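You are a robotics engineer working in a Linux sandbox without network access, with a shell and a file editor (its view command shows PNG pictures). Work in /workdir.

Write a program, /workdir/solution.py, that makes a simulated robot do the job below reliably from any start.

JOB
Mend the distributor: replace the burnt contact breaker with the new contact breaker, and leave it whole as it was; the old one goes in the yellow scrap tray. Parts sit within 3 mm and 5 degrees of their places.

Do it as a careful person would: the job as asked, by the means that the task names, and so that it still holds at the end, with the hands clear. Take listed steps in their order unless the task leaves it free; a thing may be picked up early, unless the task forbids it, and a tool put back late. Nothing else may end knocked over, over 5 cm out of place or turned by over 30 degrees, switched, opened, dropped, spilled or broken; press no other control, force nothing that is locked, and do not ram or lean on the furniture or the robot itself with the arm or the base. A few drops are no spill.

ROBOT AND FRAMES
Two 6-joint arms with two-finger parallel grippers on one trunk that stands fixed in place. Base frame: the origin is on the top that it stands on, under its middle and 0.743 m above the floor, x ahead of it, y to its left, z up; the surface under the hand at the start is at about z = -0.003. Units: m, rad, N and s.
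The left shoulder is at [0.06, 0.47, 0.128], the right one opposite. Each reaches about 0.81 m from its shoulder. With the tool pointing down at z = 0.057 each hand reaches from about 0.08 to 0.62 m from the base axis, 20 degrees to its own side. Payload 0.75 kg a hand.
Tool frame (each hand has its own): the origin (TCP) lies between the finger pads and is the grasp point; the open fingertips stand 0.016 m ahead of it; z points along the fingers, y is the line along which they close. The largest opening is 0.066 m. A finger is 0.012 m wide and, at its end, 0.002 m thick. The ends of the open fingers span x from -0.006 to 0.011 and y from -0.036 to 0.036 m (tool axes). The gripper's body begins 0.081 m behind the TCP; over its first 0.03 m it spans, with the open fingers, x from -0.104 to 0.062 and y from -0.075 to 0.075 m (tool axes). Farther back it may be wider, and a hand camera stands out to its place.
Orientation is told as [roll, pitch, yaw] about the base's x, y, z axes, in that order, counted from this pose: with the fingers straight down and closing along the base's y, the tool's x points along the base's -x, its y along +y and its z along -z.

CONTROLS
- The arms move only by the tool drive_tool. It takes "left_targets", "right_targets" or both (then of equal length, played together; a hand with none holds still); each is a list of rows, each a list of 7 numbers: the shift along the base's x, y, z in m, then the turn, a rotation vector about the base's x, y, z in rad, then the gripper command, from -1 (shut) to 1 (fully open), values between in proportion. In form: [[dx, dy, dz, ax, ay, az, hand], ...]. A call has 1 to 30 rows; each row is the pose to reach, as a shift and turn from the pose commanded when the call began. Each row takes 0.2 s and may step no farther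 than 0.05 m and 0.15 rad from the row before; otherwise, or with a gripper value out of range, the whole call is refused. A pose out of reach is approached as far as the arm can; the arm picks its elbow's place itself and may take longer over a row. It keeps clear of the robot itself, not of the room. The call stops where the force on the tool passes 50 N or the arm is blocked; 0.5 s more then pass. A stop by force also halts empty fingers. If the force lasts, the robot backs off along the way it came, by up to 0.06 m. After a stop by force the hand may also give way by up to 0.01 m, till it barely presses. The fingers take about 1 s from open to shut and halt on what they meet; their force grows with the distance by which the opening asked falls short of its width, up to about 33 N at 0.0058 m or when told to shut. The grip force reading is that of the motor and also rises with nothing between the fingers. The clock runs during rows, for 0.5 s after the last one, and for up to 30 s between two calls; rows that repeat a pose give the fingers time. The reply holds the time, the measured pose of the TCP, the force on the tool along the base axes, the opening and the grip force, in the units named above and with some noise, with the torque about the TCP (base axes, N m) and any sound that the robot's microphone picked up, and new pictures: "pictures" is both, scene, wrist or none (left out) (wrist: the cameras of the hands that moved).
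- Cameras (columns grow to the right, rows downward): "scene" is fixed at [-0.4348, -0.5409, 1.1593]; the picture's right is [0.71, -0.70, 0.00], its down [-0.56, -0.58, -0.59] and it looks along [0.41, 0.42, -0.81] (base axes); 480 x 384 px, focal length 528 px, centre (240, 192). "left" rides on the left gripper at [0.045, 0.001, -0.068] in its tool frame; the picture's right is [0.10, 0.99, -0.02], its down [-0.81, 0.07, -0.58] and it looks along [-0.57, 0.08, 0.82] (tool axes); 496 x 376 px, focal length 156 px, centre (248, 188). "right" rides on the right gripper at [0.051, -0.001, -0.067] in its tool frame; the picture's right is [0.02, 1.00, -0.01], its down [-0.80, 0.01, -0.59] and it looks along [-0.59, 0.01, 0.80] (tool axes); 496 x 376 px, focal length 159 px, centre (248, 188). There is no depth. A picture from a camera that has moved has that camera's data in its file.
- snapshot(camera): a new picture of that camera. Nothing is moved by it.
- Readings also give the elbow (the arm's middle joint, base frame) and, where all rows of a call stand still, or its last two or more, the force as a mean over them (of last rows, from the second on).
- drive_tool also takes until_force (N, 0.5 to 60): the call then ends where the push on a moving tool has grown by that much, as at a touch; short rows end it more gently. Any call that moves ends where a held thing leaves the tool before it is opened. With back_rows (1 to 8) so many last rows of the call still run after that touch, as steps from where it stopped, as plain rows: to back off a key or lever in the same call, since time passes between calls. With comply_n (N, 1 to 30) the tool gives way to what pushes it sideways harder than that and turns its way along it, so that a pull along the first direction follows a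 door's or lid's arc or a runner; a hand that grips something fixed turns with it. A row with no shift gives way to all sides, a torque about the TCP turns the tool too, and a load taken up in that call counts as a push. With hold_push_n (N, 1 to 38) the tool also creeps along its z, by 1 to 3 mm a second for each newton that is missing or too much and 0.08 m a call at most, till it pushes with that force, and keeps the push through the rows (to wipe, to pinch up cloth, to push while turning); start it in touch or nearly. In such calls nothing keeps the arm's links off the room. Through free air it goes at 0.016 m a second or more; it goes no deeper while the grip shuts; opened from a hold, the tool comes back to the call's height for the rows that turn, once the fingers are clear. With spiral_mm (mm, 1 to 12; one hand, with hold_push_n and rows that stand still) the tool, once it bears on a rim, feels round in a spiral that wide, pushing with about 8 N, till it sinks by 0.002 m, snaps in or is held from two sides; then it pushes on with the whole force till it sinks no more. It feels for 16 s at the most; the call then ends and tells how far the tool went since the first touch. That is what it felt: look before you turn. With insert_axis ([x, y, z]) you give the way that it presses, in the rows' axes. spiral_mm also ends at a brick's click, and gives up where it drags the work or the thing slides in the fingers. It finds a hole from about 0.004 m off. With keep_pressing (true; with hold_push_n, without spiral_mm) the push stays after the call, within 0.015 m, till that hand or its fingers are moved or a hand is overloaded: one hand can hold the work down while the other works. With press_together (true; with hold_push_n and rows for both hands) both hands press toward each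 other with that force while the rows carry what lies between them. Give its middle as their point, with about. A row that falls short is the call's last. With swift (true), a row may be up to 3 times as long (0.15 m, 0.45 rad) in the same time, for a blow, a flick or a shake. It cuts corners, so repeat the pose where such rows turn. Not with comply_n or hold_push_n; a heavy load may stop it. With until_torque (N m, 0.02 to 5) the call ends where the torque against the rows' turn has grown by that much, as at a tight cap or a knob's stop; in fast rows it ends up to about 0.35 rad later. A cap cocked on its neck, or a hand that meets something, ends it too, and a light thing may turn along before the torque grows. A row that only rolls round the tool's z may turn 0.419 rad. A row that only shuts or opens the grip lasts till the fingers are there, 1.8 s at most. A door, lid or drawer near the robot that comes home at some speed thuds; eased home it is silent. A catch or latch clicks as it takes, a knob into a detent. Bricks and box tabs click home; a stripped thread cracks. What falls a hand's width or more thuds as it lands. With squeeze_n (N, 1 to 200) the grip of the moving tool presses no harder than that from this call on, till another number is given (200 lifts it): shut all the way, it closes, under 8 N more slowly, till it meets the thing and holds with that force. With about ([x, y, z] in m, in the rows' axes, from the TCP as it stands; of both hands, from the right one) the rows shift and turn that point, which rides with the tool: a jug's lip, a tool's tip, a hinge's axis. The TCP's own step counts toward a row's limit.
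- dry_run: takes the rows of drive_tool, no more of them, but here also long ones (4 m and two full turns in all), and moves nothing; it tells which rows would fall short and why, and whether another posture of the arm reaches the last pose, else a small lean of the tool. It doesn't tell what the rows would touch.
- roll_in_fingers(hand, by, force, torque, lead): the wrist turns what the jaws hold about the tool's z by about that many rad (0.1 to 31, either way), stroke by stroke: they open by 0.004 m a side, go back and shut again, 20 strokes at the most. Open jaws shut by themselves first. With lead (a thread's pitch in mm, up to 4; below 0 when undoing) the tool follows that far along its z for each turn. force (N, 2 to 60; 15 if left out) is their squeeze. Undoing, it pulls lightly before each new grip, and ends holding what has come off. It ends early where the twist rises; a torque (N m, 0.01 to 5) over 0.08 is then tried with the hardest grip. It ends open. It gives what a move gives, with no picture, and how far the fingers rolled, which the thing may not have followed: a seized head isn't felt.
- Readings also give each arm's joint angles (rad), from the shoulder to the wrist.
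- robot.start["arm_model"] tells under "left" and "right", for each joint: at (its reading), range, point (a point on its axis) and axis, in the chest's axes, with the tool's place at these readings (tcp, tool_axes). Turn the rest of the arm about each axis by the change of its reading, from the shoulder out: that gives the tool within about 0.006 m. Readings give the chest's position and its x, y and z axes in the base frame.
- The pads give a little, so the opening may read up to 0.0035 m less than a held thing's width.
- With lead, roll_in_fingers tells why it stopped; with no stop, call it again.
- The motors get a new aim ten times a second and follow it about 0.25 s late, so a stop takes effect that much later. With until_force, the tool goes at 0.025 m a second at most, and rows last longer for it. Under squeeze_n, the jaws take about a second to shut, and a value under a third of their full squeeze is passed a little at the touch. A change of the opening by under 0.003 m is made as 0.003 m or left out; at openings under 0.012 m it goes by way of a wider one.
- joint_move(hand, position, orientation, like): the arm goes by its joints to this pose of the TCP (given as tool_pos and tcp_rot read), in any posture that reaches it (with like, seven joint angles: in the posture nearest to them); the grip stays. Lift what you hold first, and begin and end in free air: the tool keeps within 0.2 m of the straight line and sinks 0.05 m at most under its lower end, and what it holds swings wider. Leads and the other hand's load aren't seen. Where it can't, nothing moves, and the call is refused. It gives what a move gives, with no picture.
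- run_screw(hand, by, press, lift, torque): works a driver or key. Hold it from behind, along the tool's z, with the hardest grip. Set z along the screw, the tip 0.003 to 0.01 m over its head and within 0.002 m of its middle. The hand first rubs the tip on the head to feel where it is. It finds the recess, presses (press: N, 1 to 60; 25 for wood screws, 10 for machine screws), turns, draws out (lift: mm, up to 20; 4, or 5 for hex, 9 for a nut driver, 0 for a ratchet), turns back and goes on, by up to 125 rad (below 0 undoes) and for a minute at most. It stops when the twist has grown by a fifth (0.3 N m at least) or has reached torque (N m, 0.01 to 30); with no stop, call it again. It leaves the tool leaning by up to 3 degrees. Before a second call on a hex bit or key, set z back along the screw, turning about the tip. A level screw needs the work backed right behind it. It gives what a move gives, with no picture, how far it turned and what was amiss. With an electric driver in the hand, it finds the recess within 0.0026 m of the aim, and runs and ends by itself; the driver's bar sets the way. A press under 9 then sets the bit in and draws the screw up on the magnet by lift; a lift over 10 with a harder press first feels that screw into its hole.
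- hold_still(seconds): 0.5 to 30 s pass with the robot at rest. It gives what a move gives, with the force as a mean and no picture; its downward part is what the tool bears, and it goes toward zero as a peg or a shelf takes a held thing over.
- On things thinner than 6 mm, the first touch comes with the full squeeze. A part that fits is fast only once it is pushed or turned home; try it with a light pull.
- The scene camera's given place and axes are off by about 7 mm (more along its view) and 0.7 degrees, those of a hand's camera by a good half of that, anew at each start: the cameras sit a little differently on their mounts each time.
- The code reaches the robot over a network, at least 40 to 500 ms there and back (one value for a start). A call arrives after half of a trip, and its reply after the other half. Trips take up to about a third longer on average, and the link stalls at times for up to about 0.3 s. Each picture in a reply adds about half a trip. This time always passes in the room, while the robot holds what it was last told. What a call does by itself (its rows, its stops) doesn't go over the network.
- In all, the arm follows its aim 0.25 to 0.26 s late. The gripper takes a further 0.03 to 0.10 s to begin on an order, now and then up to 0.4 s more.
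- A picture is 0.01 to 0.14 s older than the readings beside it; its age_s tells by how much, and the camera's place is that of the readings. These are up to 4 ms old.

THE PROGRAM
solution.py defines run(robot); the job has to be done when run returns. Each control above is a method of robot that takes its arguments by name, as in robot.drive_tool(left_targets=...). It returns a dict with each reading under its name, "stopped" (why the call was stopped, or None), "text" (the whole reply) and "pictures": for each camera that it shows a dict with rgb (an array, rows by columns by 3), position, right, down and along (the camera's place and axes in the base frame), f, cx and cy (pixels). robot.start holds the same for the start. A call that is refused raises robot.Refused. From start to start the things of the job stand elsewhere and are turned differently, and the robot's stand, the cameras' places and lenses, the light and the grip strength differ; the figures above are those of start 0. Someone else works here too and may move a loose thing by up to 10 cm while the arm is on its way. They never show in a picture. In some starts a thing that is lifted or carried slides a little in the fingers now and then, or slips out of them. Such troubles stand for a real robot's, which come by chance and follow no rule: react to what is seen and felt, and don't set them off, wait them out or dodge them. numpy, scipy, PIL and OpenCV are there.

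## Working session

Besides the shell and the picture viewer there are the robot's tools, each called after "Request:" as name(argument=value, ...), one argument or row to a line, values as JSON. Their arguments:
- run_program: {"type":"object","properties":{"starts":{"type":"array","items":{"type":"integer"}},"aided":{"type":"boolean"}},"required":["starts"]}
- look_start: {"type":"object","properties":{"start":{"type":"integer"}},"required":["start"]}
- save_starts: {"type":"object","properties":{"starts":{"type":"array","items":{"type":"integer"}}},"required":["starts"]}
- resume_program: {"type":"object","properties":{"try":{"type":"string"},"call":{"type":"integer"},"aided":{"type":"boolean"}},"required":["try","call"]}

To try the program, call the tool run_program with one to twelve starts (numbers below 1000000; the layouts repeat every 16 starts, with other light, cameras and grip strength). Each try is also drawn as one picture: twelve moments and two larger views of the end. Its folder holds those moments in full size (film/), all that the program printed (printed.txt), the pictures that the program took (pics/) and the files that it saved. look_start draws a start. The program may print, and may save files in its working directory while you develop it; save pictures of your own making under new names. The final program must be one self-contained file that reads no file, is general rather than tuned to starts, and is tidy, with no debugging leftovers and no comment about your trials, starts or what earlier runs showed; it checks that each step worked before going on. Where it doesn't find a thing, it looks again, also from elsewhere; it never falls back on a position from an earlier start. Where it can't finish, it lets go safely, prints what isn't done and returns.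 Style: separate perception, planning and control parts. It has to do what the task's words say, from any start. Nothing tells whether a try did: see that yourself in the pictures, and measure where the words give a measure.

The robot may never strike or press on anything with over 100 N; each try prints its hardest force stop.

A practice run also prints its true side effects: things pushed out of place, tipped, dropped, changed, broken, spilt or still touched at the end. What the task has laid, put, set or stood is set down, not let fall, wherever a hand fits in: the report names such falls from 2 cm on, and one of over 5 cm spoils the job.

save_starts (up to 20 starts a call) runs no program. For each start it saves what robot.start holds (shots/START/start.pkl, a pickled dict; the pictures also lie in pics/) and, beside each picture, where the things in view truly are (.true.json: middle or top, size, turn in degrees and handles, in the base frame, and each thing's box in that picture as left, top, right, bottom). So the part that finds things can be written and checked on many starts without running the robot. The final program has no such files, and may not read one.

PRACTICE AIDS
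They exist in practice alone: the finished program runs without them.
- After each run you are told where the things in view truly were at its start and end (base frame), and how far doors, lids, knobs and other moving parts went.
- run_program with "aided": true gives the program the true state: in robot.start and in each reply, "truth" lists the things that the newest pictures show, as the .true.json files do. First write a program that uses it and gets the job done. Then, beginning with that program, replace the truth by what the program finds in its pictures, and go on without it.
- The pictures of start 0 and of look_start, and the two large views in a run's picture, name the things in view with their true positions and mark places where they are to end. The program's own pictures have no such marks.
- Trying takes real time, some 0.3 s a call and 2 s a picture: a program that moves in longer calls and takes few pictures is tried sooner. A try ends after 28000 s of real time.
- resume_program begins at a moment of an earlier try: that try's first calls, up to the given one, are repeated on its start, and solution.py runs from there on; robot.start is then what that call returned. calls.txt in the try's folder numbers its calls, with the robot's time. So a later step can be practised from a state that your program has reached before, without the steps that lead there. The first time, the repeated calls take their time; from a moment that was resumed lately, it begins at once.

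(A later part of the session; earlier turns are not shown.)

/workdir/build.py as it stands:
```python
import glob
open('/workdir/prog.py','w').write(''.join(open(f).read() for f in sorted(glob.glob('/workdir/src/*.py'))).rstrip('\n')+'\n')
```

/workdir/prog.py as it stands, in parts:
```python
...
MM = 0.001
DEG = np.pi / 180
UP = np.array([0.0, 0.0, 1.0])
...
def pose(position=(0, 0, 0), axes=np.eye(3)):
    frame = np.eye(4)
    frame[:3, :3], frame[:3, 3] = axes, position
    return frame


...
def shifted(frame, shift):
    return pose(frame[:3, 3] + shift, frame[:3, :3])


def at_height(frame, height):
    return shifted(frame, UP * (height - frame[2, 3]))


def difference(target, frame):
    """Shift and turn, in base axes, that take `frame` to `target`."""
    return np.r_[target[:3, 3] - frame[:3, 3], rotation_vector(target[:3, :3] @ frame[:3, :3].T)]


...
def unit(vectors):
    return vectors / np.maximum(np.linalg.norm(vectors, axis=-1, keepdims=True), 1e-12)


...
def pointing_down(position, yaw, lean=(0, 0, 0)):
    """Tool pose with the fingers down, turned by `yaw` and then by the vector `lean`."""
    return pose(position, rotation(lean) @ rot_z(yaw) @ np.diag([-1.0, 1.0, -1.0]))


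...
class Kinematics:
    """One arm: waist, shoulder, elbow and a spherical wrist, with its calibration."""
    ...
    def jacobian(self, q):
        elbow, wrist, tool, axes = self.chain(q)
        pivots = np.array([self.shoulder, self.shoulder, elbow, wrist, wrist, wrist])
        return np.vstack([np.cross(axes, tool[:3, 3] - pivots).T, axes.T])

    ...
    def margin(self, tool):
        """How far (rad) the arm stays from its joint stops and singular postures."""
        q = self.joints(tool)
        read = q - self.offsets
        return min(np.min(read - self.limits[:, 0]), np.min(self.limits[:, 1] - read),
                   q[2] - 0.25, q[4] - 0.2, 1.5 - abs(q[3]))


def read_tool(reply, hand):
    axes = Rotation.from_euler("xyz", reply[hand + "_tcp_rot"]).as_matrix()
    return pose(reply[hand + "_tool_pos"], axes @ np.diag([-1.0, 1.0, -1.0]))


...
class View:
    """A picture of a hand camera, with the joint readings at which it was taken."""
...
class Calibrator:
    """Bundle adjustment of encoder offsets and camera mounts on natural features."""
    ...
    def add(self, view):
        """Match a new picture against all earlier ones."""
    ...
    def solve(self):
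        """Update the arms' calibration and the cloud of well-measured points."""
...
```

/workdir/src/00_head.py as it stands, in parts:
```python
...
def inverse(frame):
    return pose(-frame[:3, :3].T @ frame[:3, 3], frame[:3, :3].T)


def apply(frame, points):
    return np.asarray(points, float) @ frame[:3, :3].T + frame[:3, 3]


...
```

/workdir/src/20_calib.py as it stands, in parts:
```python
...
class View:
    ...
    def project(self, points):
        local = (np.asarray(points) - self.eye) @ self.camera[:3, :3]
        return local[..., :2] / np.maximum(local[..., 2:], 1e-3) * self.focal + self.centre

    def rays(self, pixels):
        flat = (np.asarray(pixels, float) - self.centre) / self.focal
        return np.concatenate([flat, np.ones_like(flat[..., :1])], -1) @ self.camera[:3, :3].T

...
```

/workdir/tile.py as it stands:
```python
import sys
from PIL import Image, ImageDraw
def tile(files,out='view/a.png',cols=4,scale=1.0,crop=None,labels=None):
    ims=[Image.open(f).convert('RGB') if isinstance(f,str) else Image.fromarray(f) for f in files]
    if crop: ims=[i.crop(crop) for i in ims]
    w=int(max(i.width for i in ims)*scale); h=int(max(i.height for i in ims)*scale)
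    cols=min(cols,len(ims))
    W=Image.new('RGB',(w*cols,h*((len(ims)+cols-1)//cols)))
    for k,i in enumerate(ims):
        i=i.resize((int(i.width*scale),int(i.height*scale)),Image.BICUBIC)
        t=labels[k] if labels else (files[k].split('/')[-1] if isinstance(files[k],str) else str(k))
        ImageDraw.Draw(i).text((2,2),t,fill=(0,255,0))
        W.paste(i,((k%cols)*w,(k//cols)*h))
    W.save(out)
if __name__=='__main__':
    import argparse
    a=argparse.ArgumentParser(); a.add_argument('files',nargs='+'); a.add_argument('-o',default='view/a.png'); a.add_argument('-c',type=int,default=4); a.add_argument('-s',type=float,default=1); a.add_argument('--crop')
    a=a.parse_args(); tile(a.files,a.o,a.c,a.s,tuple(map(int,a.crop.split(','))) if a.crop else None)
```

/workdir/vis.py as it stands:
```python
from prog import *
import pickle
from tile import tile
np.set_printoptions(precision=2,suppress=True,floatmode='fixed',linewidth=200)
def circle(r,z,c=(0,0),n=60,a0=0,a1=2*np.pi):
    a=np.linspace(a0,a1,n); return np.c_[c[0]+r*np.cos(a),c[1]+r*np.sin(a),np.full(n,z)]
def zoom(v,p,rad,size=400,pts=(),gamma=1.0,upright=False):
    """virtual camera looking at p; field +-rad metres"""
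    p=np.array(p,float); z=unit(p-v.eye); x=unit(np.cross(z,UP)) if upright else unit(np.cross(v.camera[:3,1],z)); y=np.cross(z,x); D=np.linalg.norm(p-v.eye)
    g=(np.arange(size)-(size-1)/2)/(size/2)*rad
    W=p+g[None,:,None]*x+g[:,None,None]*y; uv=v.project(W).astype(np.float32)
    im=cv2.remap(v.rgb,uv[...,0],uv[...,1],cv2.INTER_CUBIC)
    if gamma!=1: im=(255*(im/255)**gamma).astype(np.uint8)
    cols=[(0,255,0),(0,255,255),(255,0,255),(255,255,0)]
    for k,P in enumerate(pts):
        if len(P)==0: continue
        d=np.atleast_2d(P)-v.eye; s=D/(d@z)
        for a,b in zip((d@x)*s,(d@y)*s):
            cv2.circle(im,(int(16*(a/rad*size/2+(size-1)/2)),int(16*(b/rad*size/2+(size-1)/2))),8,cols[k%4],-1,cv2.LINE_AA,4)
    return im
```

View /workdir/view/a.png

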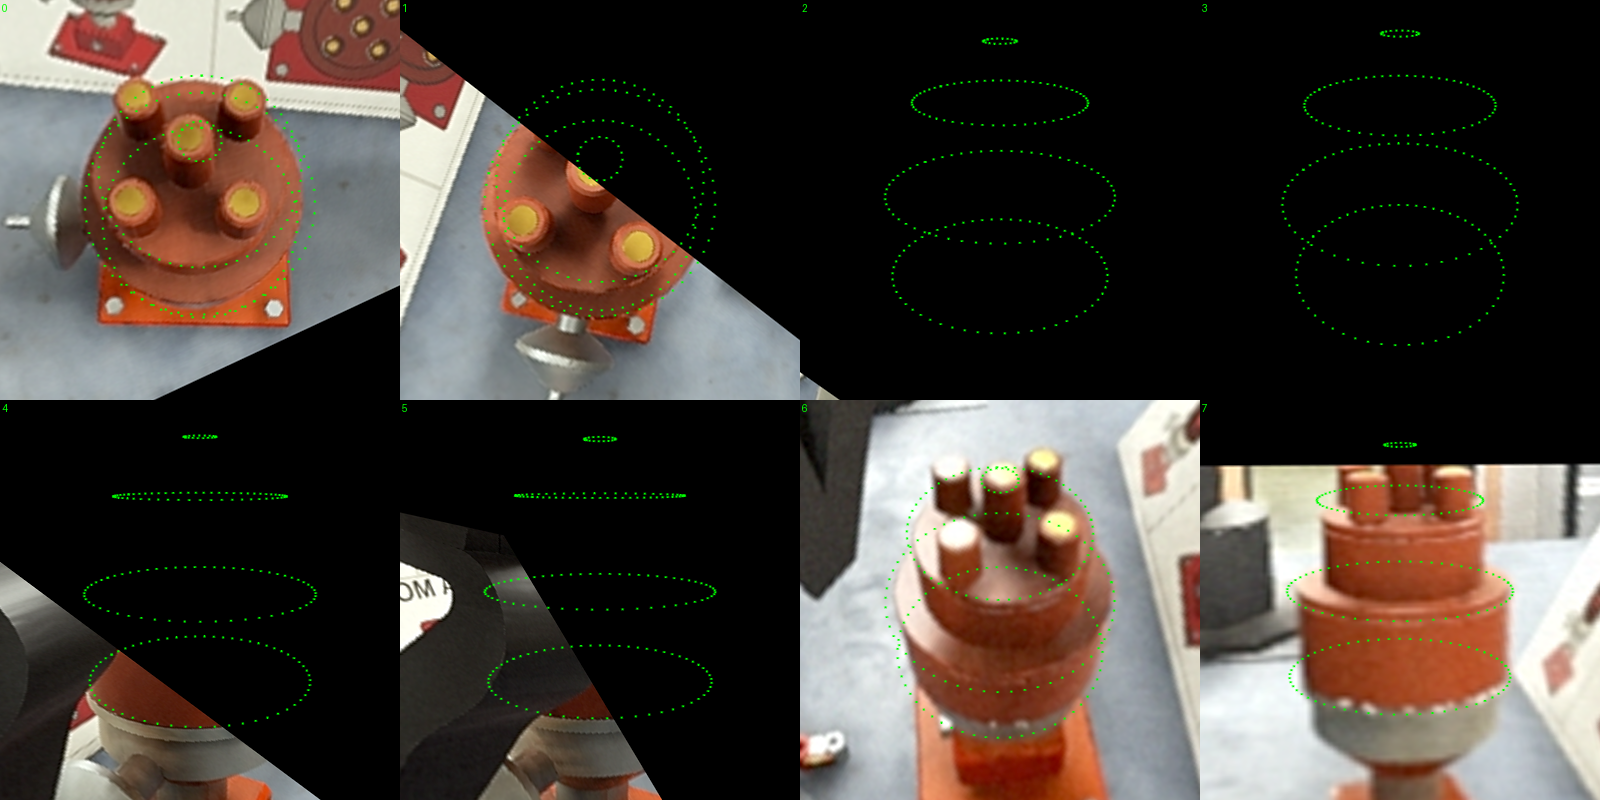

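```bash
cd /workdir && cat > src/60_control.py <<'EOF'
# ======================================================================================
# Control
# ======================================================================================

FULL_OPENING = 0.066


class Arm:
    """Drives one arm in calibrated coordinates, and makes up for the play of its joints."""

    def __init__(self, robot, hand):
        self.robot, self.hand = robot, hand
        self.side = 1 if hand == "left" else -1
        self.kin = Kinematics(robot.start, hand)
        self._note(robot.start)
        self.command = self.read_joints.copy()  # where the motors are believed to aim
        self.lag = np.zeros(6)                  # usual lead of that aim over the readings
        self.aimed_opening = FULL_OPENING

    def _note(self, reply):
        self.reply = reply
        self.read_joints = self.kin.joints(read_tool(reply, self.hand))
        self.opening = reply[self.hand + "_gripper_width"]
        self.force = np.array(reply[self.hand + "_contact_force"])

    @property
    def joints(self):
        return self.read_joints + self.kin.offsets

    @property
    def tool(self):
        return self.kin.tool(self.joints)

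    def look(self):
        reply = self.robot.snapshot(camera=self.hand)
        return View(self.kin, reply["pictures"][self.hand], self.opening)

    def play(self, commands, **options):
        """Aim the motors at these joint angles, one after the other."""
        grip = float(np.clip(2 * self.aimed_opening / FULL_OPENING - 1, -1, 1))
        for first in range(0, len(commands), 30):
            batch, origin = commands[first:first + 30], self.kin.tool(self.command)
            rows = [[*map(float, difference(self.kin.tool(q), origin)), grip] for q in batch]
            self._note(self.robot.drive_tool(**{self.hand + "_targets": rows}, **options))
            self.command = np.array(batch[-1])
            if self.reply["stopped"] or "out of reach" in self.reply["text"]:
                self.command = self.read_joints + self.lag
                return False
        return True

    def aim_for(self, joints):
        return joints - self.kin.offsets + self.lag

    def move(self, target, pace=0.03, **options):
        """Go along a straight line, to within some millimetres."""
        start = self.command - self.lag + self.kin.offsets
        path = straight_path(self.kin, start, self.kin.joints(target), pace)
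        return self.play([self.aim_for(q) for q in path], **options)


EOF
cat > src/50_plan.py <<'EOF'
# ======================================================================================
# Planning
# ======================================================================================

def straight_path(kin, start, end, pace, swing=0.12):
    """Joint angles that lead the tool along a line, rolling within the wrist's range."""
    first, last = kin.tool(start), kin.tool(end)
    count = max(1, int(np.ceil(np.linalg.norm(last[:3, 3] - first[:3, 3]) / pace)),
                int(np.ceil(abs(end[5] - start[5]) / swing)))
    while True:
        path = []
        for share in np.linspace(0, 1, count + 1):
            blend = (1 - share) * first + share * last
            along = unit(blend[:3, 2])
            across = unit(np.cross(along, [1, 0, 0]))
            q = kin.joints(pose(blend[:3, 3], np.c_[np.cross(across, along), across, along]))
            q[5] = (1 - share) * start[5] + share * end[5]
            path.append(q)
        tools = [kin.tool(q) for q in path]
        if max(np.linalg.norm(difference(a, b)[3:]) for a, b in zip(tools[1:], tools)) <= swing + 0.01:
            return path[1:]
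        count += 1 + count // 4


EOF
cat > dev.py <<'EOF'
"""dev only: records replies, keeps printing out of the tool reply"""
import sys, pickle, traceback, time, numpy as np
class Rec:
    def __init__(s,robot):
        s.r=robot; s.start=robot.start; s.Refused=robot.Refused; s.n=0; s.f=open('log.pk','wb'); s.truth={}; s.t=0; s._rec('start',{},robot.start)
    def _rec(s,name,k,d):
        pickle.dump((s.n,name,k,d),s.f); s.f.flush(); s.t=d.get('time_s',s.t)
        for t in d.get('truth',[]) or []: s.truth[t['name']]=t
        ex=[l for l in d.get('text','').split('\n') if not l.startswith(('left_','right_','chest','time_s')) and 'joints allow' not in l and l.strip()]
        if ex and name not in('snapshot',): print(f'   #{s.n} t={s.t} {name}:',' | '.join(ex)[:260])
    def __getattr__(s,name):
        def call(**k):
            d=getattr(s.r,name)(**k); s.n+=1; s._rec(name,k,d); return d
        return call
def wrap_run(fn):
    def run(robot):
        so=sys.stdout; sys.stdout=open('out.txt','w',buffering=1); t=time.time()
        np.set_printoptions(precision=2,suppress=True,floatmode='fixed',linewidth=220)
        try: res=fn(Rec(robot))
        except Exception: res=traceback.format_exc()[-600:]; print(traceback.format_exc())
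        sys.stdout=so; print(res,'real %.0f s'%(time.time()-t))
    return run
def load(run):
    L=[];f=open(f'/workdir/runs/{run}/log.pk','rb')
    while True:
        try: L.append(pickle.load(f))
        except EOFError: return L
EOF
python3 build.py; cat > solution.py <<'EOF'
import sys; sys.path.insert(0,'/workdir')
from prog import *
from dev import *
@wrap_run
def run(robot):
    A=Arm(robot,'left'); B=Arm(robot,'right')
    B.move(pointing_down([.25,-.42,.32],0))
    A.move(pointing_down([.2,.3,.3],0))
    rng=np.random.default_rng(0)
    # same radius and height as the work, but in free space
    T=pointing_down([.06+.1,.47+.41,.12],1.)
    A.move(pointing_down([.35,.6,.3],0.5)); A.move(at_height(T,.28)); A.move(shifted(T,UP*.02)); A.move(T)
    print(robot.snapshot(camera='left')['text'])
    k=A.kin; q=k.joints(T); down=np.linalg.solve(k.jacobian(q),np.r_[0,0,-1,0,0,0]); print('down',down)
    def rep(name,fn,n=8):
        E=[];Q=[]
        for i in range(n):
            dq=rng.normal(size=6)*0.002
            fn(q+dq); Q.append((A.joints-q-dq)*1000); E.append(difference(A.tool,k.tool(q+dq))[:3]/MM)
        print(name,'cart mean',np.mean(E,0),'sd',np.std(E,0),'joint mean',np.mean(Q,0),'sd',np.std(Q,0))
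    sg=np.array([1,1,1,-1,-1,1]); back=sg*np.array([12,35,20,25,25,25])*1e-3
    rep('none',lambda q:A.play([q]))
    rep('fast',lambda q:A.play([q-back,q-back,q-back/2,q]))
    rep('fast+hold',lambda q:A.play([q-back,q-back,q-back/2,q,q,q]))
    rep('slow',lambda q:A.play([q-back,q-back]+[q-back*f for f in np.linspace(1,0,9)[1:]]))
    rep('vert20',lambda q:A.play([q-down*.02]*2+[q-down*.02*f for f in np.linspace(1,0,5)[1:]]))
    amp=sg*np.array([8,25,12,20,20,20])*1e-3
    rep('dither1',lambda q:A.play([q+amp*f*(-1)**i for i,f in enumerate(np.linspace(1,0,16))]))
    rep('dither2',lambda q:A.play([q+amp*f*(-1)**(i//2) for i,f in enumerate(np.linspace(1,0,28))]))
    A.play([q-back,q-back,q-back/2,q]); T0=A.tool
    for i in range(4):
        A._note(robot.hold_still(seconds=2)); print('creep',difference(A.tool,T0)/MM)
    for i in range(1,16):
        A.play([q+down*.001*i]); print(i,difference(A.tool,T0)[:3]/MM,(A.joints-A.command)*1000,A.force)
EOF
```

```text
(no output)
```

Request:
run_program(
  starts=[0,6],
)

```text
start 0: the program ran to its end; ended at 195 s after 83 calls; force stops 0; side effects: none; picture: runs/006_start0/film.png
truly, at the start (base frame, m): contact breaker middle [0.006, -0.133, 0.005], turned -175.0 degrees; distributor cap middle [0.114, 0.064, 0.123], turned -89.0 degrees; yellow scrap tray top [0.147, -0.219, 0.001], turned -98.0 degrees; distributor leaflet middle [0.314, 0.116, 0.128], turned -85.0 degrees; scrap tray middle [0.147, -0.219, 0.01], turned -98.0 degrees; mainshaft leaflet middle [0.549, 0.095, 0.128], turned 95.0 degrees
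truly, at the end (base frame, m): contact breaker middle [0.006, -0.133, 0.005], turned -175.0 degrees; distributor cap middle [0.114, 0.064, 0.123], turned -89.0 degrees; yellow scrap tray top [0.147, -0.219, 0.001], turned -98.0 degrees; scrap tray middle [0.147, -0.219, 0.01], turned -98.0 degrees
None real 79 s

start 6: the program ran to its end; ended at 183 s after 83 calls; force stops 0; side effects: none; picture: runs/006_start6/film.png
truly, at the start (base frame, m): distributor cap middle [0.143, 0.056, 0.14], turned -90.0 degrees; yellow scrap tray top [0.139, -0.22, 0.002], turned -91.0 degrees; distributor leaflet middle [0.336, 0.087, 0.122], turned -95.0 degrees; scrap tray middle [0.139, -0.22, 0.01], turned -91.0 degrees; mainshaft leaflet middle [0.606, 0.055, 0.122], turned 91.0 degrees
truly, at the end (base frame, m): distributor cap middle [0.143, 0.056, 0.14], turned -90.0 degrees; yellow scrap tray top [0.139, -0.22, 0.002], turned -91.0 degrees; scrap tray middle [0.139, -0.22, 0.01], turned -91.0 degrees
None real 75 s
```

```bash
cd /workdir; cat runs/006_start0/out.txt; grep -E "sd|creep" runs/006_start6/out.txt
```

```text
taken
down [ 0.00  0.92  2.12  0.00 -3.04  0.00]
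none cart mean [-1.30 -0.48  3.30] sd [0.83 0.49 0.90] joint mean [ 12.18   1.01 -12.73 -20.63  21.91  15.68] sd [1.81 2.02 1.53 1.88 2.17 0.98]
fast cart mean [-0.70  1.14  5.81] sd [0.68 0.49 0.48] joint mean [ 10.27   0.13 -20.17 -17.57  23.76  14.39] sd [2.04 1.11 2.24 1.39 2.30 2.97]
fast+hold cart mean [-0.22  1.01  4.87] sd [0.45 0.59 0.48] joint mean [  8.60   1.90 -19.53 -16.47  22.81  12.48] sd [0.64 2.41 3.42 1.38 3.53 1.74]
slow cart mean [-0.63  0.93  4.96] sd [0.38 0.29 0.56] joint mean [ 10.46   1.00 -18.51 -18.61  22.30  15.64] sd [1.14 1.70 2.15 1.94 1.57 3.12]
vert20 cart mean [-1.65  1.31  4.38] sd [0.68 0.30 1.00] joint mean [ 14.15   4.30 -21.29 -21.13  25.47  15.64] sd [1.10 2.21 1.87 2.53 2.39 2.76]
dither1 cart mean [-2.28 -0.19 -2.22] sd [0.63 0.64 0.63] joint mean [ 14.32  13.55 -11.95 -20.03  20.06  18.11] sd [0.94 1.74 3.36 1.33 2.24 2.49]
dither2 cart mean [-1.63  0.19 -1.05] sd [0.28 0.52 0.56] joint mean [ 13.71  11.96 -13.64 -21.54  19.96  18.47] sd [0.60 1.36 1.44 1.87 1.69 1.84]
creep [-0.20 -1.00 -0.90 -1.69  1.08  0.00]
creep [-0.20 -1.00 -0.90 -1.69  1.08  0.00]
creep [-0.20 -1.00 -0.90 -1.69  1.08  0.00]
creep [-0.20 -1.00 -0.90 -1.69  1.08  0.00]
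1 [-0.10 -0.70 -1.40] [ 11.88  -0.80 -16.37 -19.23  21.69  14.93] [1.20 0.20 1.90]
2 [-0.40 -0.90 -2.70] [ 12.15  -0.21 -16.21 -18.54  22.83  15.05] [0.40 1.90 2.10]
3 [-0.40 -0.50 -2.90] [ 12.68  -0.90 -17.96 -19.25  23.41  15.81] [0.00 1.20 2.00]
4 [-0.10 -0.40 -4.10] [ 12.04  -0.22 -18.28 -19.27  23.03  15.25] [0.30 1.00 2.40]
5 [-0.10 -0.60 -4.60] [ 11.94  -1.31 -18.42 -19.28  24.26  15.18] [0.10 0.30 3.10]
6 [-0.10 -0.70 -5.40] [ 11.88  -1.81 -18.38 -19.29  24.72  15.17] [ 1.60 -0.20  1.90]
7 [ 0.00 -0.30 -6.80] [ 11.87  -0.13 -19.47 -19.31  24.13  15.23] [-0.10  0.30  2.60]
8 [-0.10 -0.90 -8.00] [ 11.78  -1.87 -16.23 -19.34  22.62  15.23] [0.00 0.70 2.00]
9 [-0.30 -0.50 -9.20] [ 12.45  -0.56 -17.46 -19.35  22.56  15.97] [-0.10  0.60  2.60]
10 [ -0.10  -0.30 -10.40] [ 12.10   0.43 -18.22 -19.38  22.32  15.68] [-0.20  0.40  2.60]
11 [ -0.10  -0.30 -10.40] [ 12.10  -0.49 -20.34 -19.38  25.36  15.68] [1.20 0.70 2.60]
12 [  0.00   0.10 -12.00] [ 12.24   0.85 -20.22 -19.76  22.96  16.03] [0.80 0.20 3.20]
13 [ -0.00   0.20 -12.10] [ 11.85   0.12 -22.29 -18.78  25.41  15.36] [0.10 0.20 2.70]
14 [ -0.20  -0.30 -14.00] [ 12.78   0.39 -19.51 -20.43  23.97  14.87] [ 0.00 -0.90  2.20]
15 [ -0.30  -0.50 -15.20] [ 12.17  -1.04 -16.70 -18.84  20.97  13.89] [0.30 1.10 2.40]
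none cart mean [-1.24  0.09  2.45] sd [1.01 0.47 0.87] joint mean [ 11.19   2.47 -11.98 -18.14  17.93  17.12] sd [2.10 1.46 1.72 2.00 1.55 1.09]
fast cart mean [-0.37  0.75  4.92] sd [0.29 0.32 0.25] joint mean [  8.49  -0.05 -16.88 -15.80  20.66  12.96] sd [0.74 1.60 2.64 0.93 2.45 2.87]
fast+hold cart mean [-0.61  1.23  4.28] sd [0.34 0.39 0.47] joint mean [  9.88   1.73 -17.27 -17.08  19.10  14.61] sd [0.88 1.54 2.48 1.18 2.52 2.56]
slow cart mean [-0.66  0.88  4.20] sd [0.34 0.21 0.43] joint mean [ 10.55  -0.39 -13.85 -18.75  16.12  14.64] sd [1.69 2.08 2.16 2.17 2.48 2.07]
vert20 cart mean [-1.55  0.98  3.00] sd [0.83 0.42 0.92] joint mean [ 13.63   4.52 -16.88 -20.90  20.79  17.52] sd [1.41 2.17 1.67 2.43 2.31 2.80]
dither1 cart mean [-2.27 -0.38 -3.58] sd [0.40 0.50 0.60] joint mean [ 13.78  14.87  -9.17 -19.17  16.95  16.53] sd [1.01 2.23 2.05 1.57 1.31 2.39]
dither2 cart mean [-1.80 -0.24 -2.37] sd [0.49 0.42 0.49] joint mean [ 13.21  12.30  -9.61 -20.10  16.54  18.53] sd [0.64 1.60 1.26 1.41 2.00 1.68]
creep [-0.00 -0.10 -0.10  0.00 -0.00  0.00]
creep [-0.00 -0.10 -0.10  0.00 -0.00  0.00]
creep [-0.00 -0.10 -0.10  0.00 -0.00  0.00]
creep [-0.00 -0.10 -0.10  0.00 -0.00  0.00]
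```

```bash
cd /workdir
cat >> src/60_control.py <<'EOF'
EOF
python3 - <<'EOF'
s=open('/workdir/src/60_control.py').read().rstrip('\n')+'''

    def settle(self, target, tolerance=0.5 * MM, tries=8):
        """Come to rest close to `target`, with every joint loaded as for a descent."""
        goal = self.kin.joints(target)
        sink = np.linalg.solve(self.kin.jacobian(goal), np.r_[target[:3, 2], 0, 0, 0])
        run_up = np.array([0.012, 0.035, 0.020, -0.025, 0.025, 0.025])
        run_up[[2, 4]] *= np.sign(sink[[2, 4]])
        for attempt in range(tries):
            aim = self.aim_for(goal)
            if not self.play([aim - share * run_up for share in (1, 1, 0.7, 0.4, 0.2, 0)]):
                return False
            miss = difference(target, self.tool)
            print('   settle', attempt, miss[:3] / MM, miss[3:] / DEG)
            if (np.hypot(*miss[:2]) < tolerance and abs(miss[2]) < 2 * tolerance
                    and np.linalg.norm(miss[3:]) < 0.8 * DEG):
                self.lag = self.command - self.read_joints
                return True
            self.lag = self.lag + (goal - self.joints) / min(attempt + 1, 3)
        return False


'''
open('/workdir/src/60_control.py','w').write(s)
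EOF
python3 build.py; cat > ex.py <<'EOF'
from prog import *
from dev import *
def survey(robot):
    A=Arm(robot,'left'); B=Arm(robot,'right'); cal=Calibrator([A.kin,B.kin])
    c=np.array(robot.truth['distributor cap']['centre']); top=robot.truth['distributor cap']['foot_top_z'][1]
    for a in (A,B): a.move(pointing_down([.22,a.side*.40,.31],0))
    for a in (B,A):
        s=a.side
        for x,y,z,yaw,lx,ly in [(.2,.3,.31,-.6,0,-.3),(.16,.2,.31,.4,-.3,0),(.2,.1,.31,0,-.2,.25),(.14,.08,.28,-.8,-.4,-.2),(.12,.14,.26,-1.6,0,0),(.15,.12,.25,-2.5,-.2,.1),(.14,.05,.24,-1.2,-.2,0),(.13,.04,.24,0,-.15,-.3),(.13,.1,.24,1,.1,0),(.08,.2,.24,0,0,0),(.06,.24,.14,-.6,-.4,-.3),(.04,.24,.09,-1.2,0,0),(.1,.24,.08,-1.9,-.2,.1),(.1,.24,.2,-1,.3,-.2),(.1,.28,.3,-.5,0,0)]:
            T=pointing_down([x,y*s,z],yaw*s,[lx*s,ly,0])
            if a.kin.margin(T)<.03: print('skip',x,y,z,a.kin.joints(T)); continue
            a.move(T); a.play([a.command]); cal.add(a.look())
        a.move(pointing_down([.2,a.side*.40,.31],0))
    cal.solve()
    for a in (A,B): k=a.kin; print(k.errors[:6]/DEG,k.errors[6:9]/MM,k.errors[9:]/DEG)
    return A,B,cal
def grip(a,w,**k):
    a.aimed_opening=w; a.play([a.command],**k); print('grip',w,a.opening,a.reply[a.hand+'_finger_force'])
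def orbit(a,p,h,yaws=(-2.4,-1.6,-.8,0,.8,1.3),back=0.):
    V=[]
    for y in yaws:
        a.move(pointing_down(np.array([p[0],p[1],h])-back*np.array([np.cos(y),np.sin(y),0]),y)); a.play([a.command]); V.append(a.look())
    return V
def save(name,robot,arms,**k):
    for a in arms: a.robot=None
    pickle.dump((arms,k),open(name+'.pkl','wb'))
    for a in arms: a.robot=robot
    print('SAVED',name,'at call',robot.n)
def restore(path,robot):
    arms,k=pickle.load(open('/workdir/runs/'+path+'.pkl','rb'))
    for a in arms: a.robot=robot
    return arms,k
def show(robot):
    for n,t in robot.truth.items():
        if 'leaflet' not in n and 'tray' not in n and t.get('centre',[1])[0]<.4: print('  T',t)
def pull(a,dz,step=.003):
    T=a.kin.tool(a.command-a.lag+a.kin.offsets); T0=a.tool
    for i in range(1,int(abs(dz)/step)+1):
        a.move(shifted(T,UP*step*i*np.sign(dz))); print('pull',i*step*1000,difference(a.tool,T0)*1000,a.force,a.opening,(a.command-a.lag-a.read_joints)*1000)
EOF
cat > solution.py <<'EOF'
import sys; sys.path.insert(0,'/workdir')
from ex import *
@wrap_run
def run(robot):
    A,B,cal=survey(robot)
    t=robot.truth['distributor cap']; c=np.array(t['centre']); foot,top=t['foot_top_z']; s=t['size'][0]/.075; table=robot.truth['distributor leaflet']['foot_top_z'][0]
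    A.move(pointing_down([.12,.2,.26],-1))
    V0=orbit(A,c,top+.035)
    G=pointing_down([c[0],c[1],foot+.058*s],0)
    A.move(at_height(G,top+.03)); A.settle(at_height(G,top+.022)); A.move(G,pace=.005); V0.append(A.look())
    grip(A,0); V0.append(A.look()); show(robot)
    pull(A,.03)
    A.move(shifted(G,UP*.07)); VH=[A.look()]; show(robot)
    P=pointing_down([.13,.25,table+.058*s],0)
    A.move(at_height(P,G[2,3]+.07)); A.move(shifted(P,UP*.03)); A.settle(shifted(P,UP*.006)); pull(A,-.012,.002); VH.append(A.look()); show(robot)
    grip(A,.066); A.move(at_height(P,.2)); 
    A.move(pointing_down([c[0],c[1],.2],-1.6))
    V1=orbit(A,c,top+.0)
    show(robot)
    save('s1',robot,(A,B),V0=V0,V1=V1,VH=VH,VC=cal.views,cloud=cal.cloud,truth=robot.truth)
EOF
```

```text
(no output)
```

Request:
run_program(
  starts=[6],
  aided=true,
)

```text
start 6: the program ran to its end; ended at 194 s after 166 calls; force stops 1, the hardest at 61 N; side effects: ds cap is still touched; picture: runs/007_start6/film.png
truly, at the start (base frame, m): distributor cap middle [0.143, 0.056, 0.14], turned -90.0 degrees; yellow scrap tray top [0.139, -0.22, 0.002], turned -91.0 degrees; distributor leaflet middle [0.336, 0.087, 0.122], turned -95.0 degrees; scrap tray middle [0.139, -0.22, 0.01], turned -91.0 degrees; mainshaft leaflet middle [0.606, 0.055, 0.122], turned 91.0 degrees
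truly, at the end (base frame, m): contact breaker middle [0.045, 0.059, 0.007], turned 3.0 degrees; distributor cap middle [0.159, 0.052, 0.148], turned 18.0 degrees; yellow scrap tray top [0.139, -0.22, 0.002], turned -91.0 degrees; distributor leaflet middle [0.336, 0.087, 0.122], turned -95.0 degrees; scrap tray middle [0.139, -0.22, 0.01], turned -91.0 degrees
None real 121 s
```

```bash
cd /workdir; cat runs/007_start6/out.txt; python3 -c "
from vis import *; from ex import *
arms,k=restore('007_start6/s1',None)
tile([zoom(v,[.143,.056,.125],.05,upright=True,gamma=.8) for v in k['V1']]+[k['VH'][0].rgb[:,48:448],k['V0'][-2].rgb[:,48:448]])"
```

```text
[-0.21 -0.59  0.36  2.56  0.26 -0.57] [-0.84 -3.76  8.23] [-0.26 -0.02  0.02]
[ 0.04 -0.55 -0.18  2.01 -2.01  2.42] [-1.33 -2.46  1.32] [ 0.16 -0.20  0.08]
   settle 0 [ 2.23 -2.57 -5.49] [0.55 0.72 0.05]
   settle 1 [-0.32  0.10  0.94] [-0.09 -0.02 -0.32]
grip 0 0.0583 29.4
  T {'name': 'distributor cap', 'centre': [0.143, 0.056, 0.14], 'size': [0.084, 0.084, 0.088], 'yaw': -90.0, 'tilt': 0, 'foot_top_z': [0.096, 0.183]}
  T {'name': 'contact breaker', 'centre': [0.045, 0.059, 0.007], 'size': [0.029, 0.013, 0.019], 'yaw': 3.0, 'tilt': 0, 'foot_top_z': [-0.002, 0.016]}
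pull 3.0 [0.00 0.00 0.00 0.00 0.00 0.00] [-2.00  9.80 16.00] 0.0583 [-4.51 21.24 -5.66  1.08 -4.22 -0.17]
pull 6.0 [-0.10 -0.00  0.00  0.99 -0.01  0.01] [-2.30  9.50  9.20] 0.0583 [ -4.18  19.23 -12.88   0.87   4.06   0.20]
pull 9.000000000000002 [-0.09 -0.10 -0.09  7.05  1.96 -0.90] [-2.20  9.50  4.50] 0.0583 [ -4.50  13.26 -14.85   1.59   5.65  -1.11]
pull 12.0 [-0.07 -0.21  0.04 13.98  1.89  0.22] [-2.00 10.30  0.70] 0.0583 [ -3.78   7.14 -15.86   0.12   6.01   0.90]
pull 15.0 [-0.07 -0.31  0.15 19.03  2.85 -0.69] [-1.20  9.60 -4.10] 0.0583 [ -3.72   2.23 -18.61   0.05   8.54   0.06]
pull 18.000000000000004 [-0.06 -0.31  0.26 21.02  2.84 -0.65] [-1.20  7.40 -6.20] 0.0583 [ -3.53  -0.11 -25.01  -0.37  15.33   0.34]
   #127 t=150.6 drive_tool: heard: pop
pull 21.0 [-0.05 -0.60  2.56 25.09  4.77 -1.27] [-1.10  4.00 -3.00] 0.0583 [ -3.93  -4.08 -21.75   0.71  11.66  -0.77]
pull 24.0 [-0.14 -0.79  5.86 25.17  4.71 -2.78] [-1.20  3.70 -2.90] 0.0583 [ -3.59  -4.33 -20.37   0.64  10.46  -1.94]
pull 27.0 [-0.04 -1.18  8.96 25.17  4.67 -2.31] [-0.90  4.00 -3.20] 0.0583 [ -3.63  -5.42 -18.46   0.60   9.66  -1.50]
pull 30.0 [-0.04 -1.57 11.76 25.16  4.63 -1.89] [-0.90  2.90 -2.60] 0.0583 [ -3.43  -6.55 -17.51   0.57   9.85  -0.87]
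  T {'name': 'distributor cap', 'centre': [0.142, 0.054, 0.193], 'size': [0.084, 0.084, 0.088], 'yaw': -91.0, 'tilt': 0, 'foot_top_z': [0.149, 0.237]}
  T {'name': 'contact breaker', 'centre': [0.045, 0.059, 0.007], 'size': [0.029, 0.013, 0.019], 'yaw': 3.0, 'tilt': 0, 'foot_top_z': [-0.002, 0.016]}
   #133 t=155.8 drive_tool: stopped in row 4 (left hand): the held thing left the tool; the commanded pose is now the measured one
   settle 0 [ 1.54 -1.07 -6.45] [ 0.72  0.47 -0.33]
   settle 1 [ 0.07 -0.72 -0.07] [ 0.11 -0.10  0.13]
   settle 2 [ 0.36 -0.63  0.33] [-0.12 -0.27  0.24]
   settle 3 [-0.28  0.15 -0.04] [-0.16  0.26  0.13]
pull 2.0 [ 0.24  0.05 -1.63  1.23  6.24 -0.21] [ 0.50 -0.40  2.80] 0.0 [-5.87 -1.32  2.73  6.67 -4.45 -9.78]
pull 4.0 [ 0.09  0.51 -4.32 -0.90  4.52 -0.64] [-0.90 -1.10  2.80] 0.0 [-4.99  0.49 -1.72  5.52  0.74 -8.73]
pull 6.0 [-0.04  0.09 -5.81 -0.97  4.66 -0.87] [ 0.00 -1.00  3.50] 0.0 [-4.05  0.47  0.36  5.75 -1.29 -8.20]
pull 8.0 [ 0.03  0.50 -7.70  1.07  6.86 -1.14] [-1.10 -0.80  2.60] 0.0 [ -6.12   0.19   1.03   7.57  -4.30 -11.63]
pull 10.0 [-0.21  0.57 -9.70  0.99  7.06 -1.45] [-0.70 -0.10  1.70] 0.0 [ -5.44   0.72   0.57   7.88  -4.34 -11.49]
pull 12.0 [ -0.33   0.84 -12.37   5.68   7.23   3.14] [-0.10 -1.40  2.40] 0.0 [-4.21 -2.98  1.32  6.40 -5.92 -4.86]
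  T {'name': 'distributor cap', 'centre': [0.125, 0.067, 0.151], 'size': [0.084, 0.084, 0.088], 'yaw': -74.0, 'tilt': 23, 'foot_top_z': [0.088, 0.214]}
  T {'name': 'contact breaker', 'centre': [0.045, 0.059, 0.007], 'size': [0.029, 0.013, 0.019], 'yaw': 3.0, 'tilt': 0, 'foot_top_z': [-0.002, 0.016]}
grip 0.066 0.0659 0.0
   #158 t=186.0 drive_tool: stops so far: 1, the hardest at 61 N | stopped in row 5 (left hand): the force on the tool passed its limit at 61 N (the readings are from after the stop); the commanded pose is now the measured one
   #159 t=186.8 drive_tool: stops so far: 1, the hardest at 61 N
   #161 t=190.1 drive_tool: stops so far: 1, the hardest at 61 N
   #162 t=190.9 drive_tool: stops so far: 1, the hardest at 61 N
   #164 t=192.6 drive_tool: stops so far: 1, the hardest at 61 N
   #165 t=193.4 drive_tool: stops so far: 1, the hardest at 61 N
  T {'name': 'distributor cap', 'centre': [0.159, 0.052, 0.148], 'size': [0.084, 0.084, 0.088], 'yaw': 18.0, 'tilt': 17, 'foot_top_z': [0.089, 0.207]}
  T {'name': 'contact breaker', 'centre': [0.045, 0.059, 0.007], 'size': [0.029, 0.013, 0.019], 'yaw': 3.0, 'tilt': 0, 'foot_top_z': [-0.002, 0.016]}
SAVED s1 at call 166
```

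View /workdir/view/a.png

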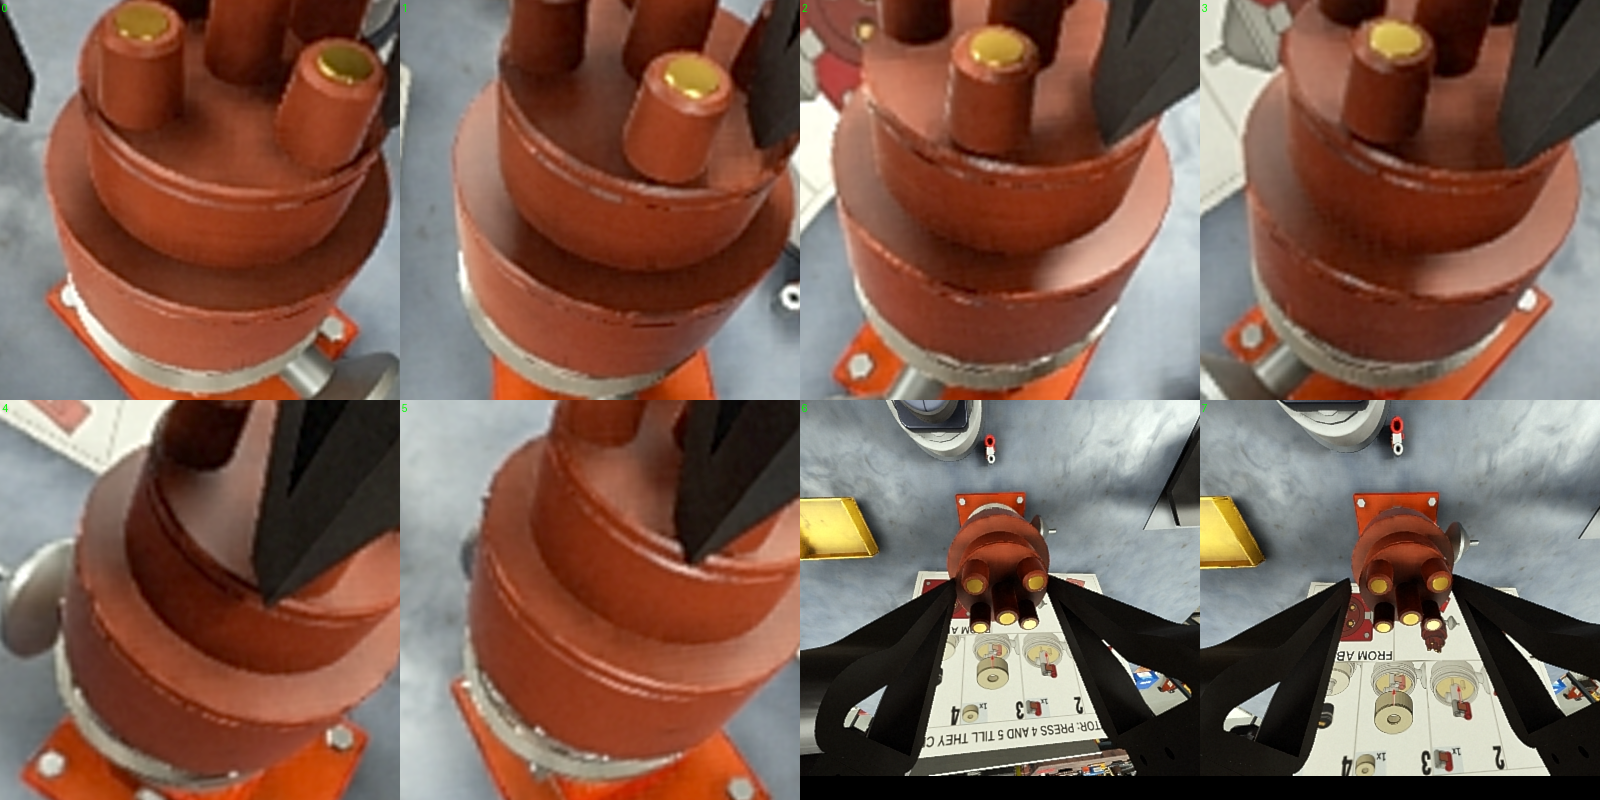

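```bash
cd /workdir && python3 -c "
from vis import *; from ex import *
arms,k=restore('007_start6/s1',None)
A=arms[0]
v=k['V0'][-2]; print(v.tool[:3,3]/MM, k['V0'][-1].tool[:3,3]/MM, (inverse(v.tool)@v.camera)[:3,3]/MM)
V=[v for v in k['VC'] if v.kin is A.kin]
M=np.percentile([v.rgb for v in V],70,axis=0).astype(np.uint8)
M=(255*(M/255)**.5).astype(np.uint8)
S=3; M=cv2.resize(M,None,fx=S,fy=S,interpolation=cv2.INTER_CUBIC)
v=V[0]
for sg in(-1,1):
  for x in(-6,0,6,11):
    for z in (16,0,-20):
      u=(v.project(apply(v.tool,np.array([x,sg*33,z])*MM))+.5)*S-.5
      cv2.circle(M,(int(u[0]),int(u[1])),2,{16:(255,0,0),0:(0,255,0),-20:(0,255,255)}[z],-1)
cv2.imwrite('view/a.png',M[400:,:,::-1])
L=load('007_start6')
"; python3 tile.py runs/007_start6/film/* -c 6 -s 1.5 --crop 150,60,350,260 -o view/b.png
```

```text
[143.54  57.14 171.35] [144.01  59.27 171.26] [ 57.01  -6.42 -65.39]
```

View /workdir/view/a.png

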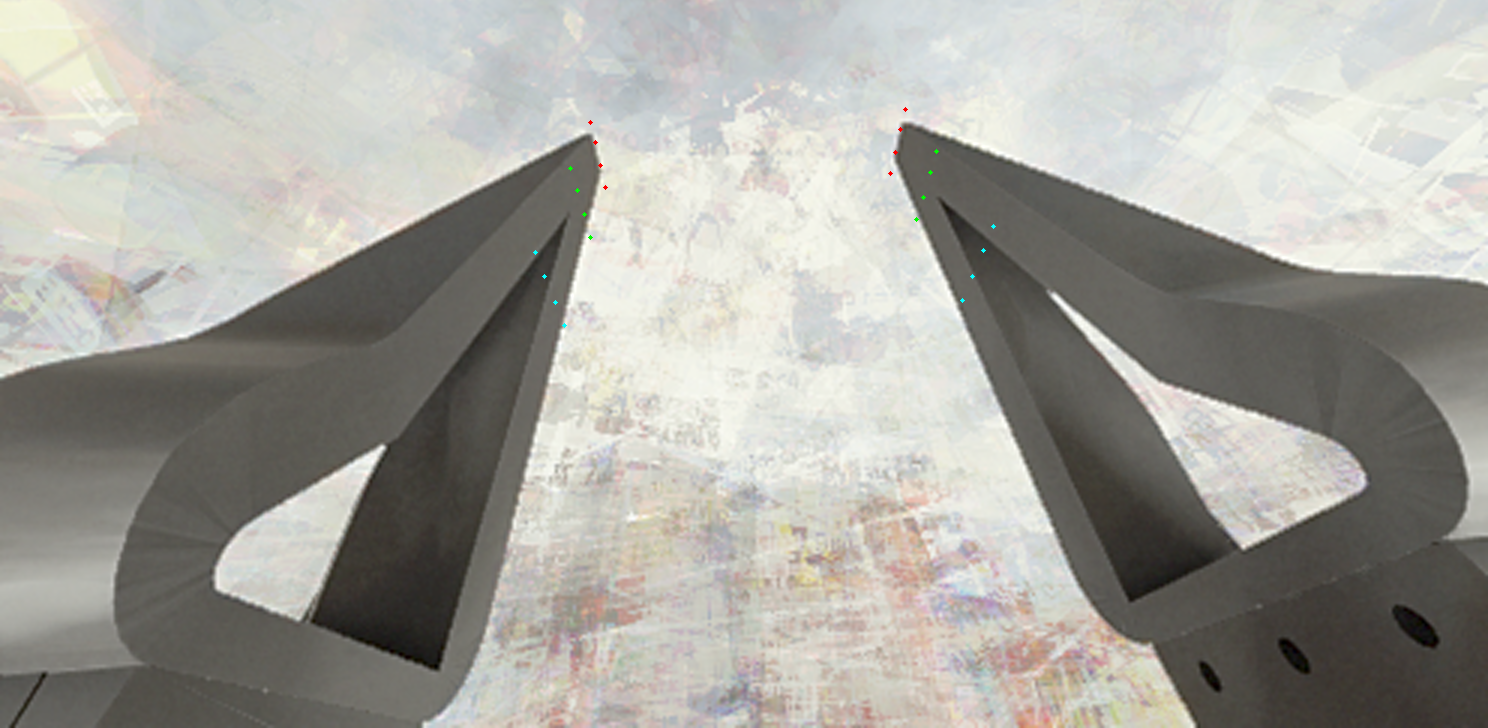

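```bash
cd /workdir && python3 -c "
from vis import *; from ex import *
arms,k=restore('007_start6/s1',None)
A=arms[0]
v=[v for v in k['VC'] if v.kin is A.kin][0]
Ti=inverse(v.tool); e=apply(Ti,v.eye)
def ray(u): return Ti[:3,:3]@v.rays(np.array([(u[0]+.5)/3-.5,(u[1]+400.5)/3-.5]))
for sg,P in((-1,[(591,135),(600,175),(475,670),(425,720),(150,665),(115,590),(150,470),(240,390),(385,342)]),(1,[(904,125),(895,160),(1090,605),(1150,642),(1430,542),(1468,480),(1420,370),(1310,305),(1175,290)])):
  for u in P:
    d=ray(u); print((e+d*(sg*.033-e[1])/d[1])/MM,end=' ')
  print()
for sg,a,b in((-1,(385,342),(200,338)),(1,(1175,290),(1305,268))):
    d=ray(a); p=e+d*(sg*.033-e[1])/d[1]; d=ray(b); print((e+d*(p[2]-e[2])/d[2])/MM)
"
```

```text
[  8.77 -33.00  14.73] [ -1.14 -33.00  14.20] [ -8.77 -33.00 -56.81] [ -1.43 -33.00 -60.31] [ 27.43 -33.00 -60.39] [ 31.52 -33.00 -58.69] [ 34.17 -33.00 -55.18] [ 33.30 -33.00 -51.05] [ 26.09 -33.00 -43.54] 
[ 7.76 33.00 14.90] [-1.74 33.00 15.36] [-13.76  33.00 -55.87] [ -6.59  33.00 -59.72] [ 24.14  33.00 -59.82] [ 28.68  33.00 -58.33] [ 32.09  33.00 -54.05] [ 31.18  33.00 -48.91] [ 24.63  33.00 -42.39] 
[ 27.99 -45.21 -43.54]
[ 26.56  43.77 -42.39]
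```

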